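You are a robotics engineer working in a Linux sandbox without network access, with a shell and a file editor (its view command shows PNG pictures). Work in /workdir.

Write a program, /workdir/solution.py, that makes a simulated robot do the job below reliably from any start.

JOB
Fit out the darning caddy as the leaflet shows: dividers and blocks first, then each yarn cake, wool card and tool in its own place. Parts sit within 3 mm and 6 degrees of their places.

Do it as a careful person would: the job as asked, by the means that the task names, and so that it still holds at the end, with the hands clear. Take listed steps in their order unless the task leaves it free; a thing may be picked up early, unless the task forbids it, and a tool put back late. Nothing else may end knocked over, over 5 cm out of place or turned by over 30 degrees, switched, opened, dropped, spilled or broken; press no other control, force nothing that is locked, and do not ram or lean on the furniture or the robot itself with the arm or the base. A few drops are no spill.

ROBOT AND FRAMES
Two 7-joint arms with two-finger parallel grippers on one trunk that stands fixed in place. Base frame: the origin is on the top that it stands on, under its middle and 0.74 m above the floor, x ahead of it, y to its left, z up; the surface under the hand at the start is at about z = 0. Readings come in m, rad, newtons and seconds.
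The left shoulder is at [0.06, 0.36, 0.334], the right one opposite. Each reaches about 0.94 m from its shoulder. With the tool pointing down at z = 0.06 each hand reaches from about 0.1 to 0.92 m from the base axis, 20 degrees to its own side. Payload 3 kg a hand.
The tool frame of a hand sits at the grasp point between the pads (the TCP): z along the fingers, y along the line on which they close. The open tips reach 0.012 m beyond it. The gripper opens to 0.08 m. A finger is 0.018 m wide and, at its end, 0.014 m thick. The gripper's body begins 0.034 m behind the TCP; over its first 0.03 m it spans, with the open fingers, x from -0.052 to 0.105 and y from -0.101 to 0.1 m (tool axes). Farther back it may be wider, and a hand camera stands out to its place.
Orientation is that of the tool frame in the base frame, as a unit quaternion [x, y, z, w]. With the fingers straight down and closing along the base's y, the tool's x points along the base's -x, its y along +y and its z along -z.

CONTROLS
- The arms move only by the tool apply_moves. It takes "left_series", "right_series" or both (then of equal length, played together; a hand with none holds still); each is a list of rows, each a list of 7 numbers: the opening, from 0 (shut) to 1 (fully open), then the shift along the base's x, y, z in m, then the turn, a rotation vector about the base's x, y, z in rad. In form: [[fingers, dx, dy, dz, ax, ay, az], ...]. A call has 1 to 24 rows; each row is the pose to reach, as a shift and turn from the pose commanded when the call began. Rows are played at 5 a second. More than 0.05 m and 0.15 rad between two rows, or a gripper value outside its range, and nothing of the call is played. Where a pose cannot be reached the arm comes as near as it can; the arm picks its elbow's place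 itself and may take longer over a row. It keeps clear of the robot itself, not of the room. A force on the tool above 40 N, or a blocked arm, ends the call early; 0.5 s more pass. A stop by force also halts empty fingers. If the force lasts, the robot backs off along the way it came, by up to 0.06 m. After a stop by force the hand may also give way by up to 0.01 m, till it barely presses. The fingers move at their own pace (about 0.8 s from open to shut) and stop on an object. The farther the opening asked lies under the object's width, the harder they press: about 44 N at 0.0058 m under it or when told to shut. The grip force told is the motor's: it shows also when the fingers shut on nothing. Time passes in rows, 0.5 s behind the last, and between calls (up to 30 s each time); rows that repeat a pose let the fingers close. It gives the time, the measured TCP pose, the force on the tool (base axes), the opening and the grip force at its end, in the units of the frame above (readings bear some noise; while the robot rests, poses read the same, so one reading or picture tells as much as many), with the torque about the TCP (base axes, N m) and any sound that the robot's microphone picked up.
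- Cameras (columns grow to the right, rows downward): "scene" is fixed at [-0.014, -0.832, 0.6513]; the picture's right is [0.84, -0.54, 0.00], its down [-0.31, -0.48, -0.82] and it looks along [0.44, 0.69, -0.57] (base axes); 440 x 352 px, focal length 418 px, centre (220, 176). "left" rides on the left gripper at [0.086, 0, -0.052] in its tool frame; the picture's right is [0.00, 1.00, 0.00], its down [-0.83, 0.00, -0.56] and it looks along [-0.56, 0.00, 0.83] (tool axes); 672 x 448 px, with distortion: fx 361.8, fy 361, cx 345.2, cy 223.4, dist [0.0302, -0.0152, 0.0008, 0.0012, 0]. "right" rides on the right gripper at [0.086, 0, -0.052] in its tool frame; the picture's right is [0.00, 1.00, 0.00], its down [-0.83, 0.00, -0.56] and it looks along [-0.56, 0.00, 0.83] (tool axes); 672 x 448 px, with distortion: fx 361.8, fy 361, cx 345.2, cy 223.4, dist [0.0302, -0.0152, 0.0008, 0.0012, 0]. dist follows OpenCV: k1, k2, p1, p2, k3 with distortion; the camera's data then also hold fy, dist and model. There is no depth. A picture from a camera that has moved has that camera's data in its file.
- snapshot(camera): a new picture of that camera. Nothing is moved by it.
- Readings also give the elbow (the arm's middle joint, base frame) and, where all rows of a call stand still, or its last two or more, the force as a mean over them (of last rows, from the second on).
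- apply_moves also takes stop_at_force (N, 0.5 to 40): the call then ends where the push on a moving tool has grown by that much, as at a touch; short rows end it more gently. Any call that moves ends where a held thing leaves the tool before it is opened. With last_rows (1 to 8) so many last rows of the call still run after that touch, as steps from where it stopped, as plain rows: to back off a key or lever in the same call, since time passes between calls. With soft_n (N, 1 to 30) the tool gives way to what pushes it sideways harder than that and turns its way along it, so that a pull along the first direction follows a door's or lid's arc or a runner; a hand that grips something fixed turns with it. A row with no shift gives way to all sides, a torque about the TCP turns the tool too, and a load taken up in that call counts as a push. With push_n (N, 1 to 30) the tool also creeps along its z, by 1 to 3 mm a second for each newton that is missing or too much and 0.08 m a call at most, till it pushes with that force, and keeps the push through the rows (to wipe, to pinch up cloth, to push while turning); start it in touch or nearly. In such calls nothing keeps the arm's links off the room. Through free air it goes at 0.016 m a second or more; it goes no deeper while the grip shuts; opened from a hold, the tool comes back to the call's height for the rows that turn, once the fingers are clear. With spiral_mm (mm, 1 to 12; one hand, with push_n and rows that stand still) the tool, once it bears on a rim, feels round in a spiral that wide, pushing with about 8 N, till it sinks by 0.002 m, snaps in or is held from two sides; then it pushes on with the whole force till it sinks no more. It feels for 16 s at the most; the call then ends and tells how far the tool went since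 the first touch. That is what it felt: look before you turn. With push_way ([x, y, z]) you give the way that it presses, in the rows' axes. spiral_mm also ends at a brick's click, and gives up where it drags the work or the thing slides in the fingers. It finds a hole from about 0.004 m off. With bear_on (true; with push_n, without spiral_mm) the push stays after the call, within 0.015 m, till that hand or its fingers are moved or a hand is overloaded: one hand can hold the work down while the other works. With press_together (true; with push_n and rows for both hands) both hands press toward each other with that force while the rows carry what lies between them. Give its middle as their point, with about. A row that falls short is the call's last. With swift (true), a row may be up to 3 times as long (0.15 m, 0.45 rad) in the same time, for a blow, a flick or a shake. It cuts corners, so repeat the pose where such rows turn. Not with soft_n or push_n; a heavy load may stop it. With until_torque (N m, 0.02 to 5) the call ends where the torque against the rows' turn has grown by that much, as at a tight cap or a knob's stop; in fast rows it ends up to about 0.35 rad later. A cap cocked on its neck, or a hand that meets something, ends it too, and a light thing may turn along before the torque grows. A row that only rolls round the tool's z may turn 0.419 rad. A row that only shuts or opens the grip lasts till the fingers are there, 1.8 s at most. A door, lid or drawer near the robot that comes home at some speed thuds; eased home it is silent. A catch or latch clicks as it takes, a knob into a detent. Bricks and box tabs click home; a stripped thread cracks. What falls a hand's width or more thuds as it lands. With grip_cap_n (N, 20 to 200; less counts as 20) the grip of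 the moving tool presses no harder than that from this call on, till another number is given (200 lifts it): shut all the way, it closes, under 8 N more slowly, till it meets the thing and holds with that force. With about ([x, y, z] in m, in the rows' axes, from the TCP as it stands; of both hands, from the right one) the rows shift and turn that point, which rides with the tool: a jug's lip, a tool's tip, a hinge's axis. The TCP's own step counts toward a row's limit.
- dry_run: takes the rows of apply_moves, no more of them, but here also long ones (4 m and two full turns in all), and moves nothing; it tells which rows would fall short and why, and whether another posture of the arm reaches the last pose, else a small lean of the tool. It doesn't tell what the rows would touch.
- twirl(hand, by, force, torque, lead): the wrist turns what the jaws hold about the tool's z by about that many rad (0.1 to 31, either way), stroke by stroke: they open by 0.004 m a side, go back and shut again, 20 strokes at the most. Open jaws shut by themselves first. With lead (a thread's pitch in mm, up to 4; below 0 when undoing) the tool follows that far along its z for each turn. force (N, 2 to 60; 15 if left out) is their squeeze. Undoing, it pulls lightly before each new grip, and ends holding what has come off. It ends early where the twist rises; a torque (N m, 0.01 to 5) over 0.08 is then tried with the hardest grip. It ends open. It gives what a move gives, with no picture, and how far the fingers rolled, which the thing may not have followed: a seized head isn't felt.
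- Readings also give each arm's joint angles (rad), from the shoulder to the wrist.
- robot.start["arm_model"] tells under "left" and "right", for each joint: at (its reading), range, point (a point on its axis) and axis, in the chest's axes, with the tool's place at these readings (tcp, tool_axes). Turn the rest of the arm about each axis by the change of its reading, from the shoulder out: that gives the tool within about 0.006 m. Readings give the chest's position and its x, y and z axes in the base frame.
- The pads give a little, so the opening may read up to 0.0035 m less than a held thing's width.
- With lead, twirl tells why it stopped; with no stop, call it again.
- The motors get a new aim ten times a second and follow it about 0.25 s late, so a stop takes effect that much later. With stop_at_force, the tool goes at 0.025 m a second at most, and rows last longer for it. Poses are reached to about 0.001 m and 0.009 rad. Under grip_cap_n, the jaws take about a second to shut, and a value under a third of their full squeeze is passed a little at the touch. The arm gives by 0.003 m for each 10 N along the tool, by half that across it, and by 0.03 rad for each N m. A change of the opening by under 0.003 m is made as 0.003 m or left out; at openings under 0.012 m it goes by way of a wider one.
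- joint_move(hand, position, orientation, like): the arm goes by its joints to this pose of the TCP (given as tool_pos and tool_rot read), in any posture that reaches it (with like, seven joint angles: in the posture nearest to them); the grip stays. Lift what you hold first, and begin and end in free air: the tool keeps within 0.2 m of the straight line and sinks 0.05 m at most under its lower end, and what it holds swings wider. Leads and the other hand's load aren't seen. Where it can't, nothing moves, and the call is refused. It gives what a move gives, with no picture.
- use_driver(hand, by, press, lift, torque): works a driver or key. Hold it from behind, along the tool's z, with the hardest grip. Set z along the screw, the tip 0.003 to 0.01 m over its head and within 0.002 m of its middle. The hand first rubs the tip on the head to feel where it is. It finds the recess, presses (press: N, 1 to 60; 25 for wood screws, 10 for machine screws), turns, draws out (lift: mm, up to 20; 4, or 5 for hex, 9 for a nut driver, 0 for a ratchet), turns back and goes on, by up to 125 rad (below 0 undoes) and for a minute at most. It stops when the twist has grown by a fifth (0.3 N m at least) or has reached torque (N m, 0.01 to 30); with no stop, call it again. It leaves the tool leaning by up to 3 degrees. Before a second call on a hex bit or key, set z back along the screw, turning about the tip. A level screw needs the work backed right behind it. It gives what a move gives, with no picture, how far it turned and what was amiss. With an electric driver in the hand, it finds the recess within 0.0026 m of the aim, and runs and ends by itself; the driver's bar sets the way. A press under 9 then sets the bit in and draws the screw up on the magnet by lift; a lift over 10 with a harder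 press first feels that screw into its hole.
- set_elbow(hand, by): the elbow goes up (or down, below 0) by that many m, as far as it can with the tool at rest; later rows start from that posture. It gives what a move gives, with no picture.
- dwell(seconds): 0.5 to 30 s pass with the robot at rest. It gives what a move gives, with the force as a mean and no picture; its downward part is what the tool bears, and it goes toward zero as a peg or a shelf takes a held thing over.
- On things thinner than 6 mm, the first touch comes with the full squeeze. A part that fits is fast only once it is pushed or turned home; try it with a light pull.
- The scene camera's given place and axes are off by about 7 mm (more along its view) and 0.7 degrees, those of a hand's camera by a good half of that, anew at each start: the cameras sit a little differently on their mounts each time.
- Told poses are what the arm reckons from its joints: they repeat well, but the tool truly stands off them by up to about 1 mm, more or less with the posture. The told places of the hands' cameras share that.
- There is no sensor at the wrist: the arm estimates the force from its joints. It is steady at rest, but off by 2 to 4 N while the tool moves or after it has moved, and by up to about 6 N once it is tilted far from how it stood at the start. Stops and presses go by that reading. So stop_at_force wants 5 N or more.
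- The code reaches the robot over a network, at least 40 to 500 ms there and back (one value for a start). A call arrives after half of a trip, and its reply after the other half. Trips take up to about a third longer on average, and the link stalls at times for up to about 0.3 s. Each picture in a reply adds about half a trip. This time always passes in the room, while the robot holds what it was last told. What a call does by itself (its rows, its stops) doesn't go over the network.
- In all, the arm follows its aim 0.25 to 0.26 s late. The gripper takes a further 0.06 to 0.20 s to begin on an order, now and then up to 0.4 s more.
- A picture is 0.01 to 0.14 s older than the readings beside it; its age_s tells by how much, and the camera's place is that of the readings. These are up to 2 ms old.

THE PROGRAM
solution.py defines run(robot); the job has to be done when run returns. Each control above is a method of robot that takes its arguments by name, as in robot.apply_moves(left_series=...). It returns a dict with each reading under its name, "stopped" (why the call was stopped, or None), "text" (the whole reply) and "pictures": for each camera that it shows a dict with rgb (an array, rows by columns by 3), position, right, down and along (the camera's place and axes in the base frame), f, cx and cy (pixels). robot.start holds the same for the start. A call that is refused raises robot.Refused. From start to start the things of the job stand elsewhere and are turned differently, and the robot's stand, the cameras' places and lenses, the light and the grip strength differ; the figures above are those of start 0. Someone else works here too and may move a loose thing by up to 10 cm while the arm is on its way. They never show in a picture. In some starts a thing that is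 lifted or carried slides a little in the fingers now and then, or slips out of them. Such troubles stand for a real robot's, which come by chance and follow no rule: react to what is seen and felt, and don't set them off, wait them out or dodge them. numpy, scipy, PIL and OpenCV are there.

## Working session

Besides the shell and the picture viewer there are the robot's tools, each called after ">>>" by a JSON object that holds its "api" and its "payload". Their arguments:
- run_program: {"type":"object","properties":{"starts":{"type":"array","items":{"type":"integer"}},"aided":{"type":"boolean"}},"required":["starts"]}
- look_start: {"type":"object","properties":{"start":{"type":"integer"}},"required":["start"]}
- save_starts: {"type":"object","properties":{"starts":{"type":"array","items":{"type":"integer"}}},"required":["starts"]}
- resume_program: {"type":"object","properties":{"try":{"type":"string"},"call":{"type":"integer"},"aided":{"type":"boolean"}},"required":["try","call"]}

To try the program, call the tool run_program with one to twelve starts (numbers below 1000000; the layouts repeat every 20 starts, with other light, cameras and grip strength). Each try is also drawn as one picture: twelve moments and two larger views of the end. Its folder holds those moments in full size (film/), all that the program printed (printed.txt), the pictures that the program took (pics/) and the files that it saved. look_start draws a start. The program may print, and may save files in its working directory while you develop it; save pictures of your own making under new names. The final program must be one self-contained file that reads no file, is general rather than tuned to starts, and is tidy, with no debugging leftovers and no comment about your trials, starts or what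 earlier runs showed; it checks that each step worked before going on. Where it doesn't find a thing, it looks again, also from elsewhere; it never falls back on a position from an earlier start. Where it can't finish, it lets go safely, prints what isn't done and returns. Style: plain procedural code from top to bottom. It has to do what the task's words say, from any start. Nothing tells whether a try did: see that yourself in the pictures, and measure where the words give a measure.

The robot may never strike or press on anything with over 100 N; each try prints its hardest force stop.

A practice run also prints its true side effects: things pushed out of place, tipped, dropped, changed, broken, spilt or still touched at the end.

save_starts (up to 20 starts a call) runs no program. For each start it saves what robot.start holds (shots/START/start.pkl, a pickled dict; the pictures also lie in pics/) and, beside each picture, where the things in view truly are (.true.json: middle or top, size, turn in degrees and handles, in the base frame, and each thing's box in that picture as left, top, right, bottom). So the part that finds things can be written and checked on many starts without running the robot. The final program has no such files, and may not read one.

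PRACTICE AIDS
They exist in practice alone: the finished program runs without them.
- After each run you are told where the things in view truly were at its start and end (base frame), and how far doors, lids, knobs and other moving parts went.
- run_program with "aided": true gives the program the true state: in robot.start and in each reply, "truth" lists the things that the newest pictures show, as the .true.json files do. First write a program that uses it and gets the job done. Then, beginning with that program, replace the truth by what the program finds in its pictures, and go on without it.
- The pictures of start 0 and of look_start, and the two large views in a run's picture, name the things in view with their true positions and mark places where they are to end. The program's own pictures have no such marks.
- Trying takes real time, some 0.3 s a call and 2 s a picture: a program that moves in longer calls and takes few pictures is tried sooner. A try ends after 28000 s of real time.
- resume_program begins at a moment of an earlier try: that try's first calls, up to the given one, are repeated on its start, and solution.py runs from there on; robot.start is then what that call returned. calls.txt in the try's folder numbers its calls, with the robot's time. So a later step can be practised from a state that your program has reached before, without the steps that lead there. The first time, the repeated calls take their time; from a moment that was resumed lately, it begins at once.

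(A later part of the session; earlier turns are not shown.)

```bash
cd /workdir && sed -n '221,243p' runs/048_start188/trace.txt | cut -c1-300; echo; sed -n '/PART blue card/,/DONE blue/p' runs/048_start192/trace.txt | cut -c1-260 | head -40; echo; sed -n '/PART blue card/,/DONE blue/p' runs/048_start194/trace.txt | cut -c1-260; sed -n 284,297p src/p5_job.py
```

```text
[544 992s] PART blue card
[546 992s] PLAN blue card [472.6 -251.1 12.2 yaw -89.8 tilt 2.3] right cost 4.4 open 27.0 rel 17.0 drop 12 final True grip [0.0, 0.0, 64.0] pitch 0 take [426.0, 15.0, 76.0, 30.0, 0.0, 0.0] leave [546.0, 64.0, 106.0, -19.0, 0.0, 0.0]
[549 1000s]   still blue card True [474.7 -251.0 12.6 yaw -90.9 tilt 5.6] v153 s=0.72
[552 1006s]   shut 2.2 [1.6, -0.6, -1.1]
[553 1008s]   took op 2.2
[553 1008s]   rim 20
[553 1008s]   rim 25
[556 1014s]   caddy check 0.70
[556 1014s]   find caddy True [352.4 79.8 9.1 yaw 0.0 tilt 0.0] 0.52 v 154 1
[556 1014s]   caddy check 0.55
[558 1017s]   watcher [499.0, 178.0, 260.0] [-98.0, 0.0, -25.0]
[560 1017s]   grasp v156 s=0.53 moved [0.9, -1.7, 2.3] [0.0, -0.0, -0.1]
[560 1017s]   meas v156 s=0.53 dx=0.50 dy=[-1.5, -1.58] z=[44.3, 44.1] tilt=0.1 F=[0.9, -1.2, 0.5] lag=[0.1, 0.3, -0.2] op=2.2 cad=[352.4, 69.7, 9.2],0.06 gr=[-1.0, 1.7, 61.5]
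[565 1024s]   meas v158 s=0.27 dx=0.25 dy=[-0.4, -0.27] z=[23.5, 23.3] tilt=0.6 F=[1.9, -1.0, -0.6] lag=[-0.0, 0.7, 0.3] op=2.2 cad=[352.1, 70.1, 9.1],0.08 gr=[-1.0, 2.0, 61.5]
[569 1029s]   meas v160 s=0.33 dx=0.23 dy=[-0.1, 0.08] z=[16.7, 16.3] tilt=0.5 F=[0.9, -1.4, -1.2] lag=[-0.0, 0.5, -0.2] op=2.2 cad=[352.2, 69.7, 9.1],0.07 gr=[-1.3, 1.7, 61.5]
[570 1032s]   sunk True 12 12.1 F [1.6, -0.4, 1.3]
[576 1039s]   meas v162 s=0.39 dx=-9.04 dy=[-2.71, -3.43] z=[-6.8, -18.8] tilt=16.1 F=[0.7, 0.2, -2.3] lag=[0.2, 0.7, 0.1] op=17.0 cad=[352.3, 69.6, 9.0],0.13
[576 1039s] PRINT Trouble with the blue card: neither hand can take the blue card as it lies.
[606 1098s]   find blue card True [304.6 133.4 13.1 yaw -88.9 tilt 1.1] 0.70 v 164 8
[621 1132s]   find blue card True [301.6 130.6 41.1 yaw 90.2 tilt 5.9] 0.81 v 172 3
[621 1132s] NOTE confirm blue card True [305.0, 131.0, 72.0] tilt 6 
[621 1132s] NOTE again blue card True [305.0, 131.0, 72.0] tilt 6 
[621 1132s] DONE blue card cpu 331

[518 974s] PART blue card
[522 984s] PLAN blue card [472.5 -300.7 12.2 yaw -90.1 tilt 2.5] right cost 4.2 open 27.0 rel 17.0 drop 12 final True grip [0.0, 0.0, 64.0] pitch 0 take [416.0, 8.0, 76.0, 37.0, 0.0, -0.0] leave [502.0, 61.0, 106.0, -16.0, 0.0, 0.0]
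[525 990s]   still blue card True [474.0 -299.8 12.0 yaw -90.4 tilt 4.5] v147 s=0.70
[528 996s]   shut 2.2 [-1.4, -1.3, 1.9]
[529 998s]   took op 2.2
[529 998s]   rim 20
[529 998s]   rim 25
[532 1005s]   caddy check 0.72
[532 1005s]   find caddy False   v 148 1
[538 1018s]   watcher [482.0, 128.0, 259.0] [-91.0, 0.0, -24.0]
[540 1018s]   grasp v150 s=0.50 moved [1.5, -1.2, 2.7] [0.2, -0.1, -0.2]
[540 1018s]   meas v150 s=0.50 dx=1.49 dy=[-1.42, -1.59] z=[44.2, 44.2] tilt=0.3 F=[-1.5, -1.8, 0.6] lag=[-0.5, -0.0, -0.7] op=2.2 cad=[353.2, 20.1, 9.2],-0.02 gr=[-1.4, 1.4, 61.4]
[545 1026s]   meas v152 s=0.29 dx=-0.67 dy=[-0.17, 0.05] z=[23.5, 23.5] tilt=0.6 F=[-0.8, -0.3, 1.1] lag=[-0.0, 1.0, 0.2] op=2.2 cad=[353.3, 20.3, 9.2],-0.04 gr=[-1.6, 1.3, 61.3]
[549 1031s]   meas v154 s=0.31 dx=0.83 dy=[-0.46, -0.15] z=[22.7, 22.6] tilt=0.1 F=[-1.1, -0.8, -0.4] lag=[-0.2, 0.0, 0.0] op=2.2 cad=[353.2, 20.2, 9.4],-0.07 gr=[-1.8, 1.5, 61.3]
[553 1036s]   meas v156 s=0.31 dx=-0.89 dy=[0.33, 0.19] z=[23.5, 23.5] tilt=0.2 F=[-1.7, 0.9, 0.0] lag=[0.0, 1.0, 0.4] op=2.2 cad=[353.1, 20.1, 9.1],-0.07 gr=[-1.9, 1.6, 61.4]
[557 1042s]   meas v158 s=0.35 dx=0.19 dy=[-0.08, -0.2] z=[22.4, 22.2] tilt=0.1 F=[-1.8, 0.6, 0.1] lag=[-0.5, 0.6, -0.3] op=2.2 cad=[353.2, 20.1, 9.2],-0.07 gr=[-1.8, 1.1, 61.3]
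[561 1047s]   meas v160 s=0.44 dx=2.36 dy=[0.03, -0.07] z=[27.4, 22.5] tilt=6.2 F=[-1.4, 1.1, 0.5] lag=[-0.3, 0.2, -0.3] op=2.2 cad=[353.3, 20.2, 9.2],-0.04 gr=[-9.2, 1.3, 52.7]
[561 1047s]   wiggle 1.0
[565 1055s]   meas v162 s=0.44 dx=2.44 dy=[0.29, -0.03] z=[27.5, 22.4] tilt=6.4 F=[-1.7, 0.0, 0.6] lag=[-0.2, -0.2, -0.3] op=2.2 cad=[353.0, 20.2, 9.1],-0.03 gr=[-9.1, 1.6, 52.8]
[565 1055s]   wiggle 1.6
[569 1063s]   meas v164 s=0.43 dx=2.33 dy=[0.19, -0.24] z=[27.4, 22.6] tilt=6.1 F=[-1.3, -1.6, -0.2] lag=[-0.5, -0.1, 0.1] op=2.2 cad=[353.2, 19.7, 9.4],-0.02 gr=[-9.0, 1.5, 52.9]
[573 1069s]   grasp v166 s=0.32 moved [0.5, -0.1, -2.4] [-0.0, 0.3, 0.0]
[573 1069s]   meas v166 s=0.33 dx=1.91 dy=[0.39, -0.13] z=[41.7, 36.6] tilt=6.5 F=[-1.6, -0.4, -1.2] lag=[-0.1, 0.4, -0.1] op=2.2 cad=[353.2, 19.5, 9.5],-0.01 gr=[-9.8, 1.6, 55.4]
[578 1086s]   grasp v168 s=0.55 moved [0.4, 0.3, 0.8] [0.3, -0.6, 0.1]
[580 1090s]   reply apply_moves stopped in row 5 (right hand): the force on the tool changed by as much as was asked; the commanded pose now lies on the row's line, as far along as the tool got
[584 1096s] PRINT Trouble with the blue card: the hand has no room to put the blue card in as it holds it.
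[611 1145s]   find blue card True [471.6 -300.5 13.1 yaw -90.6 tilt 0.6] 0.78 v 169 8
[623 1169s]   find blue card True [472.0 -299.3 13.3 yaw -90.4 tilt 1.1] 0.85 v 177 3
[623 1169s] NOTE confirm blue card True [471.0, -300.0, 44.0] tilt 1 
[623 1169s] NOTE again blue card True [471.0, -300.0, 44.0] tilt 1 
[625 1169s] PLAN blue card [472.0 -299.3 13.3 yaw -90.4 tilt 1.1] right cost 5.2 open 27.0 rel 17.0 drop 12 final True grip [0.0, 0.0, 64.0] pitch 0 take [416.0, 8.0, 77.0, 36.0, -0.0, -0.0] leave [503.0, 61.0, 106.0, -15.0, 0.0, 0.0]
[628 1204s]   still blue card True [475.3 -299.5 13.3 yaw -90.9 tilt 4.9] v180 s=0.66
[631 1210s]   shut 2.2 [-2.6, -0.3, 0.2]
[632 1212s]   took op 2.2
[632 1212s]   rim 20
[632 1212s]   rim 25
[635 1218s]   caddy check 0.84
[641 1232s]   watcher [481.0, 128.0, 260.0] [-91.0, -0.0, -24.0]
[643 1232s]   grasp v183 s=0.50 moved [0.2, -1.0, 1.6] [0.2, 0.3, 0.0]
[643 1232s]   meas v183 s=0.50 dx=0.80 dy=[-2.27, -2.02] z=[44.2, 43.8] tilt=0.4 F=[-1.3, -1.4, 0.2] lag=[-0.3, -0.6, 0.4] op=2.2 cad=[353.2, 19.8, 9.5],0.03 gr=[-0.5, 1.2, 62.5]

[550 1086s] PART blue card
[552 1086s]   reply dry_run right hand would fall short: row 15, 16, 17, 18, 19, 20 (row 15: the arm would meet the other arm; short by 0.104 m and 0.0 rad; another posture of the arm reaches the last pose)
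[556 1097s] PLAN blue card [423.1 -301.8 11.6 yaw -90.2 tilt 2.5] right cost 5.7 open 27.0 rel 17.0 drop 14 final True grip [0.0, 0.0, 64.0] pitch 20 take [367.0, 9.0, 76.0, 36.0, -0.0, 20.0] leave [481.0, 66.0, 105.0, -21.0, 0.0, 20.0]
[559 1104s]   still blue card True [425.9 -301.8 11.7 yaw -90.4 tilt 6.2] v148 s=0.70
[562 1109s]   shut 5.7 [0.1, 1.9, 2.4]
[563 1111s]   took op 5.7
[563 1111s]   rim 20
[563 1111s]   rim 25
[566 1118s]   caddy check 0.69
[566 1118s]   find caddy True [303.8 19.6 9.2 yaw -0.1 tilt 0.0] 0.67 v 149 1
[566 1118s]   caddy check 0.68
[572 1133s]   watcher [433.0, 32.0, 260.0] [-109.0, 0.0, -25.0]
[574 1133s]   grasp v151 s=0.57 moved [-2.1, -1.9, 0.1] [-0.5, -0.3, 0.2]
[574 1133s]   meas v151 s=0.54 dx=-0.57 dy=[-2.04, -1.57] z=[42.8, 43.1] tilt=0.8 F=[0.8, 0.8, 2.1] lag=[-0.4, -0.9, 0.4] op=5.7 cad=[303.4, 20.1, 8.9],-0.11 gr=[2.4, 1.4, 63.9]
[579 1140s]   meas v153 s=0.29 dx=0.48 dy=[-0.04, 0.0] z=[22.8, 23.0] tilt=0.5 F=[0.7, 1.7, 3.3] lag=[0.7, -0.4, -0.3] op=5.7 cad=[303.6, 20.0, 9.0],-0.06 gr=[2.5, 1.4, 63.5]
[583 1146s]   meas v155 s=0.30 dx=1.05 dy=[-0.14, -0.05] z=[17.1, 17.7] tilt=1.0 F=[-0.3, 1.9, 3.3] lag=[0.3, -0.5, 0.2] op=5.7 cad=[303.6, 19.6, 9.1],-0.10 gr=[2.5, 1.2, 63.6]
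[584 1149s]   sunk True 14 13.7 F [-0.1, 0.6, 3.5]
[590 1155s]   meas v157 s=0.14 dx=-0.38 dy=[-0.56, -0.48] z=[-0.4, 0.1] tilt=1.5 F=[-0.1, 1.0, 2.8] lag=[0.2, -0.4, 0.0] op=16.8 cad=[303.8, 19.8, 8.9],-0.07
[590 1155s] PRINT Trouble with the blue card: the blue card is not to be seen in its place.
[618 1210s]   find blue card True [248.3 84.8 12.8 yaw -87.7 tilt 0.8] 0.33 v 159 8
[618 1210s]   find blue card True [244.0 72.4 16.4 yaw 94.7 tilt 20.4] 0.65 v 159 8
[633 1270s]   find blue card True [253.1 79.2 41.4 yaw 89.5 tilt 3.2] 0.79 v 167 3
[633 1270s] NOTE confirm blue card True [255.0, 79.0, 72.0] tilt 177 
[633 1270s] NOTE again blue card True [255.0, 79.0, 72.0] tilt 177 
[635 1270s] PLAN blue card [256.6 79.4 103.3 yaw -90.5 tilt 176.8] left cost 4.7 open 68.0 rel 58.0 drop 0 final False grip [-0.0, 0.8, -1.4] pitch 165 take [342.0, -55.0, 105.0, -80.0, 0.0, -18.0] leave [420.0, -26.0, 48.0, -19.0, 0.0, 40.0]
[638 1304s]   still blue card False [256.6 79.4 103.3 yaw -90.5 tilt 176.8] v170 s=0.19
[638 1304s] PRINT Trouble with the blue card: the blue card is not where it was.
[666 1355s]   find blue card True [249.2 86.0 12.9 yaw -90.5 tilt 1.5] 0.26 v 171 8
[666 1355s]   find blue card True [244.1 74.0 16.1 yaw 97.3 tilt 20.0] 0.40 v 171 8
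[666 1355s]   find blue card True [242.2 77.3 14.5 yaw 94.2 tilt 16.6] 0.48 v 171 8
[666 1355s]   find blue card False   v 171 8
[678 1403s]   find blue card False   v 179 3
[691 1425s]   find blue card False   v 182 3
[712 1466s]   find blue card False   v 171 14
[727 1525s]   find blue card True [253.0 79.4 41.4 yaw 89.5 tilt 3.2] 0.80 v 191 3
[727 1525s] NOTE confirm blue card True [255.0, 79.0, 72.0] tilt 177 
[727 1525s] NOTE again blue card True [255.0, 79.0, 72.0] tilt 177 
[729 1525s] PLAN blue card [256.4 79.5 103.3 yaw -90.5 tilt 176.8] left cost 4.8 open 68.0 rel 58.0 drop 0 final False grip [-0.0, 0.8, -1.8] pitch 160 take [342.0, -55.0, 105.0, 100.0, -0.0, 23.0] leave [419.0, -1.0, 48.0, -74.0, -0.0, -35.0]
[733 1564s]   still blue card False [256.4 79.5 103.3 yaw -90.5 tilt 176.8] v194 s=0.76
[733 1564s] PRINT Trouble with the blue card: the blue card is not where it was.
[761 1615s]   find blue card True [249.8 85.3 12.7 yaw -90.1 tilt 0.1] 0.25 v 195 8
[761 1615s]   find blue card True [248.9 83.3 9.0 yaw 91.8 tilt 0.0] 0.60 v 195 8
[776 1674s]   find blue card True [253.0 79.4 41.2 yaw 89.5 tilt 3.1] 0.78 v 203 3
[776 1674s] NOTE confirm blue card True [255.0, 79.0, 72.0] tilt 3 
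[776 1674s] NOTE again blue card True [255.0, 79.0, 72.0] tilt 3 
[776 1674s] DONE blue card cpu 840
    moved = steadied(name) @ spun(spin_between(steadied(name), plan["start"]) * (KIND[name] in ROUND)) @ plan["grip"]
    target = pose(moved[:3, 3], turn_of(moved @ inverse(planned)) * UP) @ pose(-planned[:3, 3]) @ planned
    return target if hand_gap(target, plan["opening"], world_cloud([name])) > 0.3 else None


def take(robot, name, plan, target):
    side, hand = plan["side"], HANDS[plan["side"]]
    glide(robot, side, raised(target, 30), 10)
    if not glide(robot, side, target, 4, stop_at_force=9):
        raise RuntimeError(f"the fingers met something on their way to the {name}")
    if KIND[name] in IN_STANDS and is_lying(WORLD[name]):
        glide(robot, side, raised(target, -4.5), 0.7, stop_at_force=5)
    set_fingers(robot, side, 0, grip_cap_n=30)
    if not plan["width"] - 3.5 < hand["opening"] < plan["width"] + 4 or hand["opening"] < 1:
```

```bash
cd /workdir && cat sv.py && python3 sv.py 048_start188 162 163 && cp v/a.png v/b.png && python3 sv.py 048_start194 157 158 && cat src/p4_survey.py
```

```text
from lib import *
run=sys.argv[1];V,M=stream(run);out=[]
for a in sys.argv[2:]:
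    m,vs=at_mark(V,M,int(a));name=m['tag'].split(' ',1)[1]
    out+=[draw(v,[name,SEAT[name][0]],[name],size=(420,300),pad=40) for v in vs]
mont(out,4,'v/a.png',(420,300))


# ---------------------------------------------------------------- finding the things

# How far a pose may be off: along x, y, z and about them.
LEVEL_PLAY = (3, 3, 0.5, 0.15, 0.15, 2)
STANDING_PLAY = (2, 2, 0.5, 1.5, 1.5, 3)
LOOSE_PLAY = (3, 3, 4, 8, 8, 8)
UNCALIBRATED_PLAY = (3, 3, 6, 0.6, 0.6, 1.5)

# Where the left camera takes overviews; the right one takes them opposite.
IN_A_ROW = ((375, 430), (375, 220), (375, 0))
STAGGERED = ((410, 500), (320, 290), (460, 150), (330, 30))

TABLE = ((450, 0), (300, 640))      # the middle of the area that is searched, and how far it spans from there
NEARBY = (110, 110)      # the span of a search that is small enough to try all tilts
UPRIGHT = (0, 0, 0)
STAND_FLOOR = 13.0
LEDGES = (6, 25, 45, 63)      # about the heights of the board, the stands, the caddy's rim and what is in the caddy
# The support that leaves no doubt about a part.
CERTAIN = {"cake": 0.6, "mushroom": 0.66, "card": 0.6, "tool": 0.45, "needle case": 0.5,
           **dict.fromkeys(("long divider", "short divider", "slotted block", "drilled block"), 0.72)}


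def tilt_of(name):
    return angle_between(WORLD[name][:3, 2], UP)


def is_lying(frame):
    return frame[2, 2] < 0.65


def fallen_tilts(name):
    if KIND[name] in ROUND:
        return [(0, 102 if KIND[name] == "mushroom" else 90, 0)]
    if KIND[name] in FLAT:
        return [(90, 0, 0), (0, 90, 0)][:1 + (KIND[name] == "card")]
    return [(90, 0, 0), (0, 90, 0), (180, 0, 0)]


def tumbled_tilts():
    """Tilts about all level axes, some 22 degrees apart."""
    return [tilt * heading(axis) for tilt, count in ((22, 3), (45, 6), (68, 7), (90, 8), (112, 7))
            for axis in np.arange(count) * 180 / count]


def ground(views, name):
    """Put a loose part on the floor, and level, if it nearly is so. A lying cake has tipped off the board."""
    frame, middle, score = WORLD[name], middle_of(name), support(views, name)
    axes = [UP] if KIND[name] in ROUND else [*np.eye(3), *-np.eye(3)]
    top = frame[:3, :3] @ max(axes, key=lambda axis: frame[2, :3] @ axis)
    level = angle_between(top, UP) < 7
    settled = turned(frame, level * np.degrees(np.cross(top, UP)), middle)
    points = carry(settled, shape_of(name)["cloud"])
    gap = np.min(points[:, 2] - floor_under(middle if level else points))
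    if abs(gap) < 5:
        WORLD[name] = raised(settled, -gap)
        if refine(views, name, (2, 2, 0.2, 0.2, 0.2, 3)) < score - (0.15 if level else 0.05):
            WORLD[name] = frame
    if KIND[name] == "cake" and is_lying(frame) and "board" in WORLD:
        outward = (carry(inverse(WORLD["board"]), middle) / SHAPES["board"]["half"])[:2] ** 5
        if frame[:2, 2] @ outward < 0:
            WORLD[name] = turned(WORLD[name], 180 * WORLD[name][:3, 0], middle_of(name))


def find(views, name, middle=TABLE[0], span=TABLE[1], fallen=False, least=SURE):
    """Search the views for a thing round a point, and give its support. A fallen part may lie in any way."""
    kind = KIND[name]
    if kind in ("board", "basket", "leaflet"):
        tilt = (0, -55, 0) if kind == "leaflet" else UPRIGHT
        rests = resting(name, [tilt], [0], range(-12, 13, 2))
        return locate(views, name, [rests], middle, span, (4, 4, 0.3, 0.1, 0.1, 1.5), least)
    if name not in SEAT:
        return locate(views, name, [resting(name, [UPRIGHT], [BOARD_TOP])], middle, span, LEVEL_PLAY, least)
    if kind in IN_STANDS and not fallen:
        return locate(views, name, [resting(name, [UPRIGHT], [STAND_FLOOR])], middle, span, STANDING_PLAY, least)
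    tilts = [UPRIGHT] + [(0, 20, 0), *fallen_tilts(name)] * (kind in ROUND)
    if fallen and kind not in ROUND and max(span) <= NEARBY[0]:
        tilts = [UPRIGHT, *fallen_tilts(name), *tumbled_tilts()]
    elif fallen:
        leans = [np.multiply(tilt, share) for tilt in fallen_tilts(name)[:1 + (kind == "card")] for share in (0.25, 0.6)]
        tilts = [UPRIGHT, *fallen_tilts(name), *leans]
    families = [resting(name, [tilt], [floor]) for tilt in tilts for floor in LEDGES[:4 if fallen else 1]]
    if fallen and SEAT[name][0] in ("caddy", *PLACED):
        families.append([pose(-place_of(name)[:3, 3] * (1, 1, 0)) @ place_of(name)])
    score = locate(views, name, families, middle, span, LOOSE_PLAY, least)
    if score and not carrier_of(name):
        ground(views, name)
    return score


def find_caddy(views):
    """Search the views of each camera by themselves, for the two do not agree before they are calibrated."""
    best = 0
    for side in HANDS:
        best = locate([view for view in views if view["side"] == side], "caddy",
                      [resting("caddy", [UPRIGHT], [BOARD_TOP])], *TABLE, UNCALIBRATED_PLAY, max(best, 0.66)) or best
    return best


def overviews(robot, places):
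    """Views from high up: each empty hand takes them on its own side."""
    tool = tool_pose((0, 0, 0), 0, 25)
    return [look_from(robot, side, pose((x, y * OUTWARD[side], 440) - (tool @ hand["mount"])[:3, 3]) @ tool)
            for side, hand in HANDS.items() if not hand["holds"] for x, y in places]


def look_at(robot, side, point, distance, pitch, yaw):
    """A view of a point, from as near the wished yaw as the arm can have it."""
    tools = [tool for tool in viewpoints(side, point, distance, (pitch, pitch + 20)) if strain(side, tool) < 0.9]
    cloud = world_cloud()
    for tool in sorted(tools, key=lambda tool: length(turn_of(tool @ inverse(tool_pose(point, yaw, pitch)))))[:8]:
        if is_free(side, tool, cloud) and reachable(robot, side, route(side, tool)):
            return [look_from(robot, side, tool)]
    return []


def calibrate(all_views):
    """Find the caddy in each view of one camera by itself, and from that how the camera truly sits on its hand.

    This is done over till it changes nothing more and all views agree with it.
    """
    for _ in range(5):
        yaw, scores = bearing(WORLD["caddy"][:3, 0]), []
        WORLD["caddy"] = levelled(WORLD["caddy"], BOARD_TOP)
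        known, rests = dict(WORLD), resting("caddy", [UPRIGHT], [BOARD_TOP], yaw + np.arange(-2, 3))
        views = [view for view in all_views if len(seen_skin(view, "caddy")) > 60]
        if not views:
            raise RuntimeError("one of the cameras does not get to see the caddy")
        for view in views:
            locate([view], "caddy", [rests], middle_of("caddy"), (30, 30), UNCALIBRATED_PLAY, SURE)
            scores.append(polish([view], "caddy", (3, 3, 4, 0.5, 0.5, 1)))
            blame_view(view, "caddy", known)
        trusted = [view for view, score in zip(views, scores) if score >= 0.8 * max(scores)]
        fit(trusted, {"caddy": (20, 20, 0.3, 0.1, 0.1, 5)}, exact=(), calibrate=True)
        for view in all_views:
            view["error"] = np.eye(4)
            view.pop("field", None)
        fit(views, {"caddy": (5, 5, 0.3, 0.1, 0.1, 2)}, exact=(), calibrate=True)
        scores = [support([view], "caddy") for view in views]
        if length((WORLD["caddy"] - known["caddy"])[:3, 3]) < 0.5 and min(scores) > 0.75 * max(scores):
            return


def face_label(views):
    """Turn the caddy's pose so that its x points away from the side that bears the label."""
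    paper = []
    for end in (-1, 1):
        points = carry(WORLD["caddy"], lattice([72.1 * end], range(-25, 26, 5), range(14, 27, 4)))
        shares = [0]
        for view in views:
            eye, pixels = camera_of(view)[:3, 3], project(view, points)[0]
            if end * unit(eye - points[0]) @ WORLD["caddy"][:3, 0] > 0.25 and framed(view, pixels).all():
                colours = sample(view["rgb"], pixels[None])[0] * HANDS[view["side"]]["gains"]
                shares.append(np.median(colours.min(axis=1) / (colours.max(axis=1) + 1)))
        paper.append(max(shares))
    if paper[1] > paper[0] + 0.15 and paper[0] > 0:
        WORLD["caddy"] = WORLD["caddy"] @ spun(180)


def survey(robot):
    """Look the table over, calibrate both cameras on the caddy, and find all things."""
    park_both(robot)
    wide = overviews(robot, IN_A_ROW)
    if not find_caddy(wide):
        wide += overviews(robot, STAGGERED)
        if not find_caddy(wide):
            raise RuntimeError("the caddy is not to be seen")
    find(wide, "leaflet", (680, 0), (200, 450))
    near = [view for side in ("right", "left") for yaw, pitch in ((0, 30), (0, 0), (80, 10), (160, 10))
            for view in look_at(robot, side, middle_of("caddy"), 270, pitch, -yaw * OUTWARD[side])]
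    places = []
    for side in HANDS:
        calibrate([view for view in wide + near if view["side"] == side])
        places.append(WORLD["caddy"][:3, 3].copy())
    WORLD["caddy"] = pose((places[0] - places[1]) / 2) @ WORLD["caddy"]
    fit(wide + near, {"caddy": (0.3, 0.3, 0.3, 0.05, 0.05, 0.1)}, exact=())
    if find(wide, "leaflet", (680, 0), (200, 450)):
        for side in HANDS:
            balance_colours(wide + near, side)
    face_label(near)
    for name in ("board", "card stand", "tool stand"):
        if find(wide, name) or find(wide + overviews(robot, STAGGERED), name):
            WORLD[name] = levelled(WORLD[name], 0) if name == "board" else WORLD[name]
    find(wide, "basket", (400, 650), (200, 200))
    for name in ("slotted block", "drilled block", "rack"):
        find(wide + near, name)
    for name in SEAT:
        if name not in WORLD:
            look_for(robot, wide, name, STAGGERED)


def look_closely(robot, point):
    """Views of a point from several sides, by the nearer hand that is free."""
    side = min(HANDS, key=lambda side: (bool(HANDS[side]["holds"]), -OUTWARD[side] * point[1]))
    return [view for yaw, pitch in ((0, 10), (80, 15), (160, 0))
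            for view in look_at(robot, side, point, 250, pitch, -yaw * OUTWARD[side])]


def face_wool(views, name):
    """Turn a card's pose so that the wool is wound nearer to its top than to its foot."""
    evidence = 0
    for view in views:
        low, middle, high = (sample(view["rgb"], project(view, carry(WORLD[name], points))[0][None])[0].mean(axis=0)
                             for z in (19, 31, 43) for points in [lattice(range(-15, 16, 5), [0], [z])])
        evidence += length(middle - low) - length(middle - high)
    if evidence < 0:
        WORLD[name] = turned(WORLD[name], 180 * WORLD[name][:3, 1], middle_of(name))


def confirm(robot, name):
    """Find a loose part afresh from close by, and forget it if it is not there."""
    views, least = look_closely(robot, middle_of(name)), 0.7 * CERTAIN[KIND[name]]
    if len(views) > 1 and not find(views, name, middle_of(name), (50, 50), fallen=True, least=least):
        del WORLD[name]
    elif KIND[name] == "card" and not carrier_of(name):
        face_wool(views, name)
    return name in WORLD


def look_for(robot, views, name, more_places, spots=()):
    """Find a part in the views at hand, else by closer looks at its stands, else by more overviews.

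    A part that has got lost is searched for most thoroughly round the spots where it may have fallen.
    """
    certain = CERTAIN[KIND[name]]
    least = max(SURE, 0.6 * certain)
    near_home = (middle_of("rack"), (60, 60)) if homes_of(name) == ["rack"] else ()
    score = find(views, name, *near_home)
    for area in [*[(spot, NEARBY) for spot in spots], TABLE]:
        if score < certain:
            score = find(views, name, *area, fallen=True, least=max(score, least)) or score
    for home in homes_of(name):
        if score < certain:
            closer = look_closely(robot, middle_of(home) + 30 * UP)
            score = find(closer, name, middle_of(home), NEARBY, least=max(score, SURE)) or score
    if score < certain:
        score = find(views + overviews(robot, more_places), name, fallen=True, least=max(score, least)) or score
    if score and (spots or tilt_of(name) > 7 or score < certain):
        confirm(robot, name)
    return name in WORLD


def in_view(views, name):
    """Whether the views show enough of a thing to tell if it is there."""
    return any(seen and len(seen["points"]) > 25 and len(seen_skin(view, name)) > 25
               for view in views for seen in [seen_edges(view, name)])


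def track(views, name, play):
    """Measure the caddy or a stand afresh, and search round it if it matches badly; gives its support."""
    score, known = polish(views, name, play), dict(WORLD)
    if score < 0.75 and find(views, name, middle_of(name), (125, 125)):
        elsewhere = polish(views, name, play)
        if elsewhere > max(score + 0.08, 0.6):
            return elsewhere
        WORLD.update(known)
    return score


def follow_changes(views, names):
    """Look for those of the loose things that the views do not show where they were."""
    for name in names:
        if name in WORLD and name not in PLACED and not holder_of(name) and in_view(views, name):
            known = dict(WORLD)
            gone = support(views, name) < SURE and refine(views, name, STANDING_PLAY) < SURE
            WORLD.update(known)
            if gone:
                find(views, name, middle_of(name), (125, 125), least=1.8 * SURE)


def look_again(robot, name):
    """After a surprise: look the table over, and find the part that is being worked on afresh."""
    views = overviews(robot, STAGGERED)
    spots = [middle_of(thing) for thing in (name, "caddy") if thing in WORLD]
    if not holder_of(name):
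        WORLD.pop(name, None)
    for holder in ("caddy", *STANDS):
        if holder in WORLD:
            track(views, holder, LEVEL_PLAY)
        else:
            find(views, holder)
    follow_changes(views, SEAT)
    return name in WORLD or look_for(robot, views, name, IN_A_ROW, spots)
```

View /workdir/v/b.png

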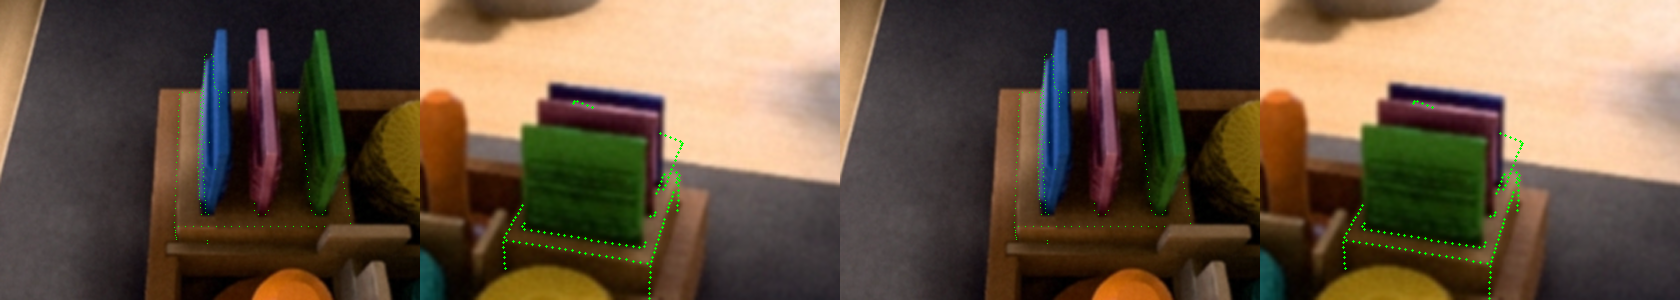

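View /workdir/v/a.png

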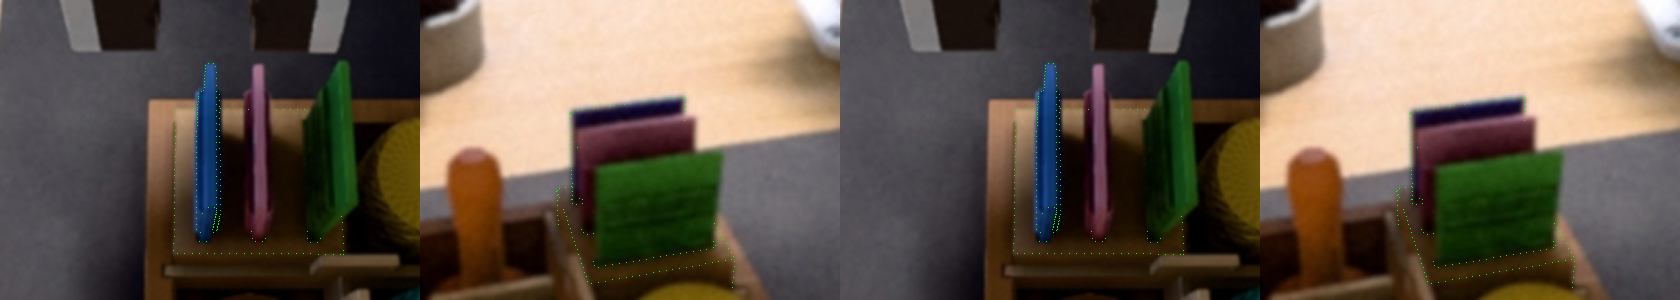

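```bash
cd /workdir && sed -n 1,330p src/p2_vision.py
```

```text
# ---------------------------------------------------------------- pictures

# For each colour: its hue and how far that may stray, the span of its saturation, and its least chroma.
HUES = {"wood": (31, 14, 0.18, 2, 0.05), "canvas": (43, 7, 0.15, 2, 0.05), "orange": (28, 7, 0.7, 2, 0.28),
        "yellow": (46, 6, 0.52, 2, 0.13), "gold": (39, 6, 0.66, 2, 0.2), "red": (1, 14, 0.54, 2, 0.09),
        "pink": (338, 33, 0.2, 0.64, 0.07), "purple": (283, 28, 0.35, 2, 0.07), "blue": (217, 15, 0.38, 2, 0.09),
        "teal": (179, 18, 0.42, 2, 0.05), "green": (108, 42, 0.33, 2, 0.07), "shaded pink": (345, 15, 0.3, 2, 0.04)}
RANDOM = np.random.default_rng(0)


def told_camera(picture):
    frame = pose(1000 * np.array(picture["position"]))
    axes = np.column_stack([picture["right"], picture["down"], picture["along"]])
    frame[:3, :3] = Rotation.from_matrix(axes).as_matrix()
    return frame


def make_view(side, picture):
    """A picture freed of its distortion, with its camera and the hands that may be in its way."""
    lens = np.array([[picture["f"], 0, picture["cx"]], [0, picture["fy"], picture["cy"]], [0, 0, 1]])
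    rgb = picture["rgb"].astype(np.float32)
    maps = cv2.initUndistortRectifyMap(lens, np.array(picture["dist"]), None, lens, rgb.shape[1::-1],
                                       cv2.CV_32FC1)
    rgb = cv2.remap(rgb, *maps, cv2.INTER_CUBIC, borderMode=cv2.BORDER_REPLICATE)
    told = told_camera(picture)
    own = hand_solids(told @ inverse(HANDS[side]["mount"]), HANDS[side]["opening"], 1.5, "fingers")
    others = [solid for other, hand in HANDS.items() if other != side
              for solid in hand_solids(hand["tool"], hand["opening"], 1.5)]
    return {"side": side, "rgb": cv2.GaussianBlur(np.clip(rgb, 0, 255), (0, 0), 0.7), "lens": lens,
            "told": told, "error": np.eye(4), "hands": own + others, "colours": {}}


def camera_of(view):
    return view["told"] @ HANDS[view["side"]]["fix"] @ view["error"]


def project(view, points):
    """Pixels and depths of points."""
    local = carry(inverse(camera_of(view)), points) @ view["lens"].T
    depth = np.maximum(local[..., 2], 1)
    return local[..., :2] / depth[..., None], depth


def framed(view, pixels, margin=5):
    return np.all((pixels > margin) & (pixels < np.array(view["rgb"].shape[1::-1]) - margin), axis=-1)


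def sample(image, pixels, method=cv2.INTER_LINEAR):
    return cv2.remap(image, pixels.astype(np.float32), None, method, borderMode=cv2.BORDER_REPLICATE)


def ramp(values, low, high):
    return np.clip((values - low) / (high - low), 0, 1)


def colour_map(view, colour):
    """How well each pixel agrees with a colour, from 0 to 1."""
    if colour not in view["colours"]:
        balanced = cv2.GaussianBlur(view["rgb"], (0, 0), 0.6) * HANDS[view["side"]]["gains"] / 255
        hue, saturation, value = cv2.split(cv2.cvtColor(balanced.astype(np.float32), cv2.COLOR_RGB2HSV))
        if colour == "dark":
            result = ramp(saturation * value, 0.12, 0.07) * ramp(value, 0.6, 0.45)
        elif colour == "white":
            result = (ramp(saturation + 0.35 * value, 0.64, 0.5)
                      * (0.6 * ramp(value, 0.12, 0.24) + 0.4 * ramp(value, 0.3, 0.55)))
        else:
            middle, stray, least, most, chroma = HUES[colour]
            result = (ramp(np.abs(wrapped(hue - middle)), 1.3 * stray, 0.7 * stray)
                      * ramp(saturation, least - 0.06, least + 0.06) * ramp(saturation, most + 0.06, most - 0.06)
                      * ramp(saturation * value, 0.7 * chroma, 1.2 * chroma))
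        if f"shaded {colour}" in HUES:
            result = np.maximum(result, colour_map(view, f"shaded {colour}"))
        view["colours"][colour] = np.rint(255 * result).astype(np.uint8)
    return view["colours"][colour] / np.float32(255)


# ---------------------------------------------------------------- what hides what

def solids_of(name, frame=None):
    frame = WORLD[name] if frame is None else frame
    return [(frame @ pose(middle), half, is_round) for middle, half, is_round in shape_of(name)["solids"]]


def hull_of(name):
    """The box round a thing, as a solid."""
    return WORLD[name] @ pose(shape_of(name)["middle"]), shape_of(name)["half"], False


def hand_solids(tool, opening, margin=0.0, part="all"):
    boxes = hand_boxes(opening)[-6 if part == "fingers" else 0:]
    return [(tool @ pose(corners.mean(axis=0)), np.ptp(corners, axis=0) / 2 + margin, False)
            for corners in boxes]


def crossings(eye, points, solid):
    """How far along the way from the eye to each point the solid begins and ends, from 0 to 1."""
    frame, half, is_round = solid
    start = (eye - frame[:3, 3]) @ frame[:3, :3]
    run = (points - eye) @ frame[:3, :3] + 1e-9
    first, second = (-half - start) / run, (half - start) / run
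    near, far = np.minimum(first, second).max(axis=1), np.maximum(first, second).min(axis=1)
    if is_round:
        square = np.sum(run[:, :2] ** 2, axis=1)
        closest = -(run[:, :2] @ start[:2]) / square
        chord = np.sqrt(np.maximum(closest ** 2 - (start[:2] @ start[:2] - half[0] ** 2) / square, 0))
        near, far = np.maximum(near, closest - chord), np.minimum(far, closest + chord)
    return np.maximum(near, 0), far


def in_sight(eye, points, name, hands):
    """Which points of a thing neither its own parts, nor other things, nor the hands hide."""
    clear = np.ones(len(points), bool)
    if len(points) == 0:
        return clear
    distance = length(points - eye)
    axis = unit(points.mean(axis=0) - eye)
    cone = np.arccos(np.clip(unit(points - eye) @ axis, -1, 1).min())
    solids = [(solid, other == name) for other in WORLD for solid in solids_of(other)]
    for solid, own in solids + [(solid, False) for solid in hands]:
        toward, size = solid[0][:3, 3] - eye, length(solid[1])
        if np.radians(angle_between(toward, axis)) - np.arcsin(min(1, size / length(toward))) < cone:
            near, far = crossings(eye, points, solid)
            blocked = (np.minimum(far, 1) - near) * distance > (0.2 if own else 1.0)
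            clear &= ~(blocked & ((far < 1 - 0.5 / distance) | (not own)))
    return clear


# ---------------------------------------------------------------- fitting shapes to edges

def seen_edges(view, name):
    """The edge samples of a thing that a view should show, or None."""
    frame, edges = WORLD[name], shape_of(name)["edges"]
    eye = camera_of(view)[:3, 3]
    sight = carry(inverse(frame), eye) - edges[:, :3]
    facing = np.einsum("nij,nj->ni", edges[:, 6:12].reshape(-1, 2, 3), unit(sight))
    widths = np.where(facing > 0, edges[:, 12:14] * facing * view["lens"][0, 0] / length(sight)[:, None], 99)
    widths = widths.min(axis=1)
    outline = (facing[:, 0] > 0) != (facing[:, 1] > 0)
    crease = (facing > 0).all(axis=1) & (edges[:, 14] == 0) & (widths > 2.5)
    points = carry(frame, edges[:, :3])
    pixels, depth = project(view, points)
    steep = np.abs(np.sum(unit(sight) * edges[:, 3:6], axis=1)) < 0.97
    keep = np.flatnonzero((outline | crease) & steep & framed(view, pixels) & (depth > 40))
    keep = keep[in_sight(eye, points[keep], name, view["hands"])]
    if len(keep) < 4:
        return None
    edges, points, pixels, depth = edges[keep], points[keep], pixels[keep], depth[keep]
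    along = unit(project(view, points + 0.1 * edges[:, 3:6] @ frame[:3, :3].T)[0] - pixels)
    across = along[:, ::-1] * (-1, 1)
    lens = view["lens"] @ camera_of(view)[:3, :3].T
    pull = (across @ lens[:2] - np.sum(across * pixels, axis=1)[:, None] * lens[2]) / depth[:, None]
    outward = (edges[:, 6:9] + edges[:, 9:12]) @ frame[:3, :3].T
    sign = np.where(np.sum(pull * outward, axis=1) < 0, -1, 1)[:, None]
    blurred = outline[keep] & (edges[:, 14] == 0) & (widths[keep] > 0.6) & (widths[keep] < 2.5)
    return {"points": points, "pixels": pixels, "along": along, "across": sign * across, "pull": sign * pull,
            "outline": outline[keep], "weight": np.where(blurred, 0.3, 1.0)}


def edge_profiles(view, name, seen, reach):
    """Offsets across the edges in pixels, the contrast there, and how well the colours fit an edge."""
    offsets = np.arange(-reach - 2, reach + 2.25, 0.5)
    line = seen["pixels"][:, None] + offsets[:, None] * seen["across"][:, None]
    rgb = np.mean([sample(view["rgb"], line + shift * seen["along"][:, None], cv2.INTER_CUBIC)
                   for shift in (-1.2, 0, 1.2)], axis=0)
    contrast = length(rgb[:, 5:-3] - rgb[:, 3:-5])
    agrees = sample(colour_map(view, COLOUR[name]), line)
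    inside, outside = agrees[:, :-8], agrees[:, 8:]
    if COLOUR[name] == "wood":
        fits = 0.3 + 0.7 * np.where(seen["outline"][:, None], inside, np.maximum(inside, outside))
    else:
        fits = np.where(seen["outline"][:, None], 0.15 + 0.85 * ramp(inside - outside, 0, 0.6),
                        0.5 * np.minimum(inside, outside))
    return offsets[4:-4], contrast, fits


def edge_evidence(contrast, fits):
    """High only on the crests of the contrast."""
    crest = contrast / (ndimage.maximum_filter1d(contrast, 7, axis=1) + 0.5)
    return fits * crest ** 2 * contrast ** 2 / (contrast ** 2 + 25)


def edge_offsets(view, name, seen, reach):
    """Where the picture shows each edge, and how far that can be trusted."""
    offsets, contrast, fits = edge_profiles(view, name, seen, reach)
    before, at, after = contrast[:, :-2], contrast[:, 1:-1], contrast[:, 2:]
    merit = ((at >= before) & (at > after)) * np.sqrt(at) * fits[:, 1:-1]
    best = np.arange(len(at)), np.argmax(merit * np.exp(-1.4 * (offsets[1:-1] / reach) ** 2), axis=1)
    shift = 0.25 * (before - after)[best] / np.minimum((before - 2 * at + after)[best], -1e-6)
    trust = (merit[best] > 0) * ramp(at[best], 2.5, 14) * fits[:, 1:-1][best] * seen["weight"]
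    return offsets[1:-1][best[1]] + np.clip(shift, -0.3, 0.3), trust


def leverage(seen, frame):
    """How many pixels each edge moves for each mm and degree that it moves in a frame."""
    moment = np.cross(seen["points"] - frame[:3, 3], seen["pull"]) * np.pi / 180
    return np.hstack([seen["pull"] @ frame[:3, :3], moment @ frame[:3, :3]])


def carrier_of(part):
    """The caddy, block or stand in which a part sits, if any."""
    if part in PLACED:
        return SEAT[part][0]
    if part in WORLD and not holder_of(part) and WORLD[part][2, 2] > 0.97:
        return next((home for home in homes_of(part) if distances(WORLD[part][None, :3, 3], solids_of(home)) < 0), None)
    return None


def with_riders(name):
    """A thing and all that sits in it."""
    carries = name not in SEAT or "block" in name
    return [name] + [rider for part in SEAT if carries and carrier_of(part) == name for rider in with_riders(part)]


def frame_of(name):
    """The frame in which a thing's play is given: the tool's if it is held, else level at its middle."""
    if holder_of(name):
        return HANDS[holder_of(name)]["tool"]
    return pose(middle_of(name)) @ spun(bearing(WORLD[name][:3, 0]))


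def nudge(name, frame, change):
    motion = frame @ pose(change[:3], change[3:]) @ inverse(frame)
    for rider in with_riders(name):
        WORLD[rider] = motion @ WORLD[rider]


def rough_fit(views, name, play):
    """Breed poses within the play from those that match best, and keep the very best."""
    frame, total, play = frame_of(name), np.zeros(6), np.array(play, float)
    for share in (1, 0.3):
        tables = []
        for view, rider in itertools.product(views, with_riders(name)):
            seen = seen_edges(view, rider)
            if seen:
                seen = {key: value[::1 + len(value) // 200] for key, value in seen.items()}
                levers = leverage(seen, frame)
                spread = np.sqrt(np.mean(np.sum((levers * play * share) ** 2, axis=1)))
                reach = int(np.clip(3.5 * spread, 4, 70))
                evidence = edge_evidence(*edge_profiles(view, rider, seen, reach)[1:]) * seen["weight"][:, None]
                evidence = ndimage.gaussian_filter1d(evidence, max(1, spread / 3), axis=1)
                evidence[:, [0, -1]] = 0
                tables.append((levers, reach, evidence))
        if not tables:
            return
        best = np.zeros((1, 6))
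        for _ in range(9):
            jumps = RANDOM.normal(size=(250, 6)) * (RANDOM.random((250, 6)) < 0.45)
            jumps *= play * share * RANDOM.choice((0.15, 0.4, 1, 1.5), (250, 1))
            trials = np.vstack([best, RANDOM.choice(best, 250) + jumps])
            merit = sum(evidence[np.arange(len(evidence)),
                                 np.clip(2 * (trials @ levers.T + reach) + 0.5, 0, 4 * reach).astype(int)].sum(axis=1)
                        for levers, reach, evidence in tables)
            merit = merit * np.exp(-0.02 * np.sum(((total + trials) / play) ** 2, axis=1))
            best = trials[np.argsort(-merit)[:15]]
        nudge(name, frame, best[0])
        total += best[0]


def fit(views, plays, exact=("left", "right"), reaches=(4, 3, 2, 2), calibrate=False):
    """Fit the poses of things, each within its play, and the small errors of the views together.

    The views of the sides named as exact stay as they are. Calibrating also fits the cameras' mounts.
    """
    views_play = (0.4, 0.4, 0.4, 0.07, 0.07, 0.07) if calibrate else (1, 1, 1, 0.15, 0.15, 0.15)
    sigmas = {**plays, **{index: views_play for index, view in enumerate(views) if view["side"] not in exact},
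              **{view["side"]: (4, 4, 4, 0.5, 0.5, 0.5) for view in views if calibrate}}
    columns = {key: slice(6 * index, 6 * index + 6) for index, key in enumerate(sigmas)}
    stiffness = 6 / np.concatenate(list(sigmas.values())) ** 2
    frames = {name: frame_of(name) for name in plays}
    names = dict.fromkeys(rider for name in plays for rider in with_riders(name))
    total = np.zeros(len(stiffness))
    for key in columns.keys() - plays.keys():
        error = HANDS[key]["fix"] if key in HANDS else views[key]["error"]
        total[columns[key]] = *error[:3, 3], *turn_of(error)
    riders = {name: with_riders(name) for name in plays}
    for reach in reaches:
        rows, offsets, trusts = [np.zeros((0, len(total)))], [[]], [[]]
        for (index, view), name in itertools.product(enumerate(views), names):
            seen = seen_edges(view, name)
            if seen:
                row = np.zeros((len(seen["points"]), len(total)))
                for key in columns.keys() & {index, view["side"]}:
                    row[:, columns[key]] = -leverage(seen, camera_of(view))
                for key in plays:
                    if name in riders[key]:
                        row[:, columns[key]] = leverage(seen, frames[key])
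                offset, trust = edge_offsets(view, name, seen, reach)
                rows, offsets, trusts = rows + [row], offsets + [offset], trusts + [trust]
        rows, offsets, trusts = np.vstack(rows), np.concatenate(offsets), np.concatenate(trusts)
        change = np.zeros(len(total))
        for tolerance in np.geomspace(reach / 2, max(0.45, reach / 7), 6):
            weighted = rows.T * (trusts / (1 + ((offsets - rows @ change) / tolerance) ** 2))
            change = np.linalg.solve(weighted @ rows + np.diag(stiffness), weighted @ offsets - stiffness * total)
        total += change
        for key, span in columns.items():
            step = pose(*change[span].reshape(2, 3))
            if key in plays:
                nudge(key, frames[key], change[span])
            elif key in HANDS:
                HANDS[key]["fix"] = HANDS[key]["fix"] @ step
            else:
                views[key]["error"] = views[key]["error"] @ step


def blame_view(view, name, known):
    """Put down to the view how a thing seems to have moved, and go back to what was known of the world."""
    camera = camera_of(view)
    view["error"] = view["error"] @ inverse(camera) @ known[name] @ inverse(WORLD[name]) @ camera
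    WORLD.update(known)


def seen_skin(view, name):
    """The pixels at which a view should show the surface of a thing."""
    skin = shape_of(name)["skin"]
    skin = skin[::1 + len(skin) // 500]
    eye, points = camera_of(view)[:3, 3], carry(WORLD[name], skin[:, :3])
    pixels, depth = project(view, points)
    facing = np.sum(unit(eye - points) * (skin[:, 3:] @ WORLD[name][:3, :3].T), axis=1) > 0.3
    keep = np.flatnonzero(facing & framed(view, pixels) & (depth > 40))
    return pixels[keep[in_sight(eye, points[keep], name, view["hands"])]]


def balance_colours(views, side):
    """Take out a camera's colour cast, going by the paper of the leaflet."""
    views = [view for view in views if view["side"] == side]
    colours = np.vstack([np.zeros((0, 3))] + [sample(view["rgb"], pixels[None])[0] for view in views
                                              for pixels in [seen_skin(view, "leaflet")] if len(pixels)])
    colours = colours[(colours.max(axis=1) < 250) & (colours.min(axis=1) > 0.65 * colours.max(axis=1) + 10)]
```

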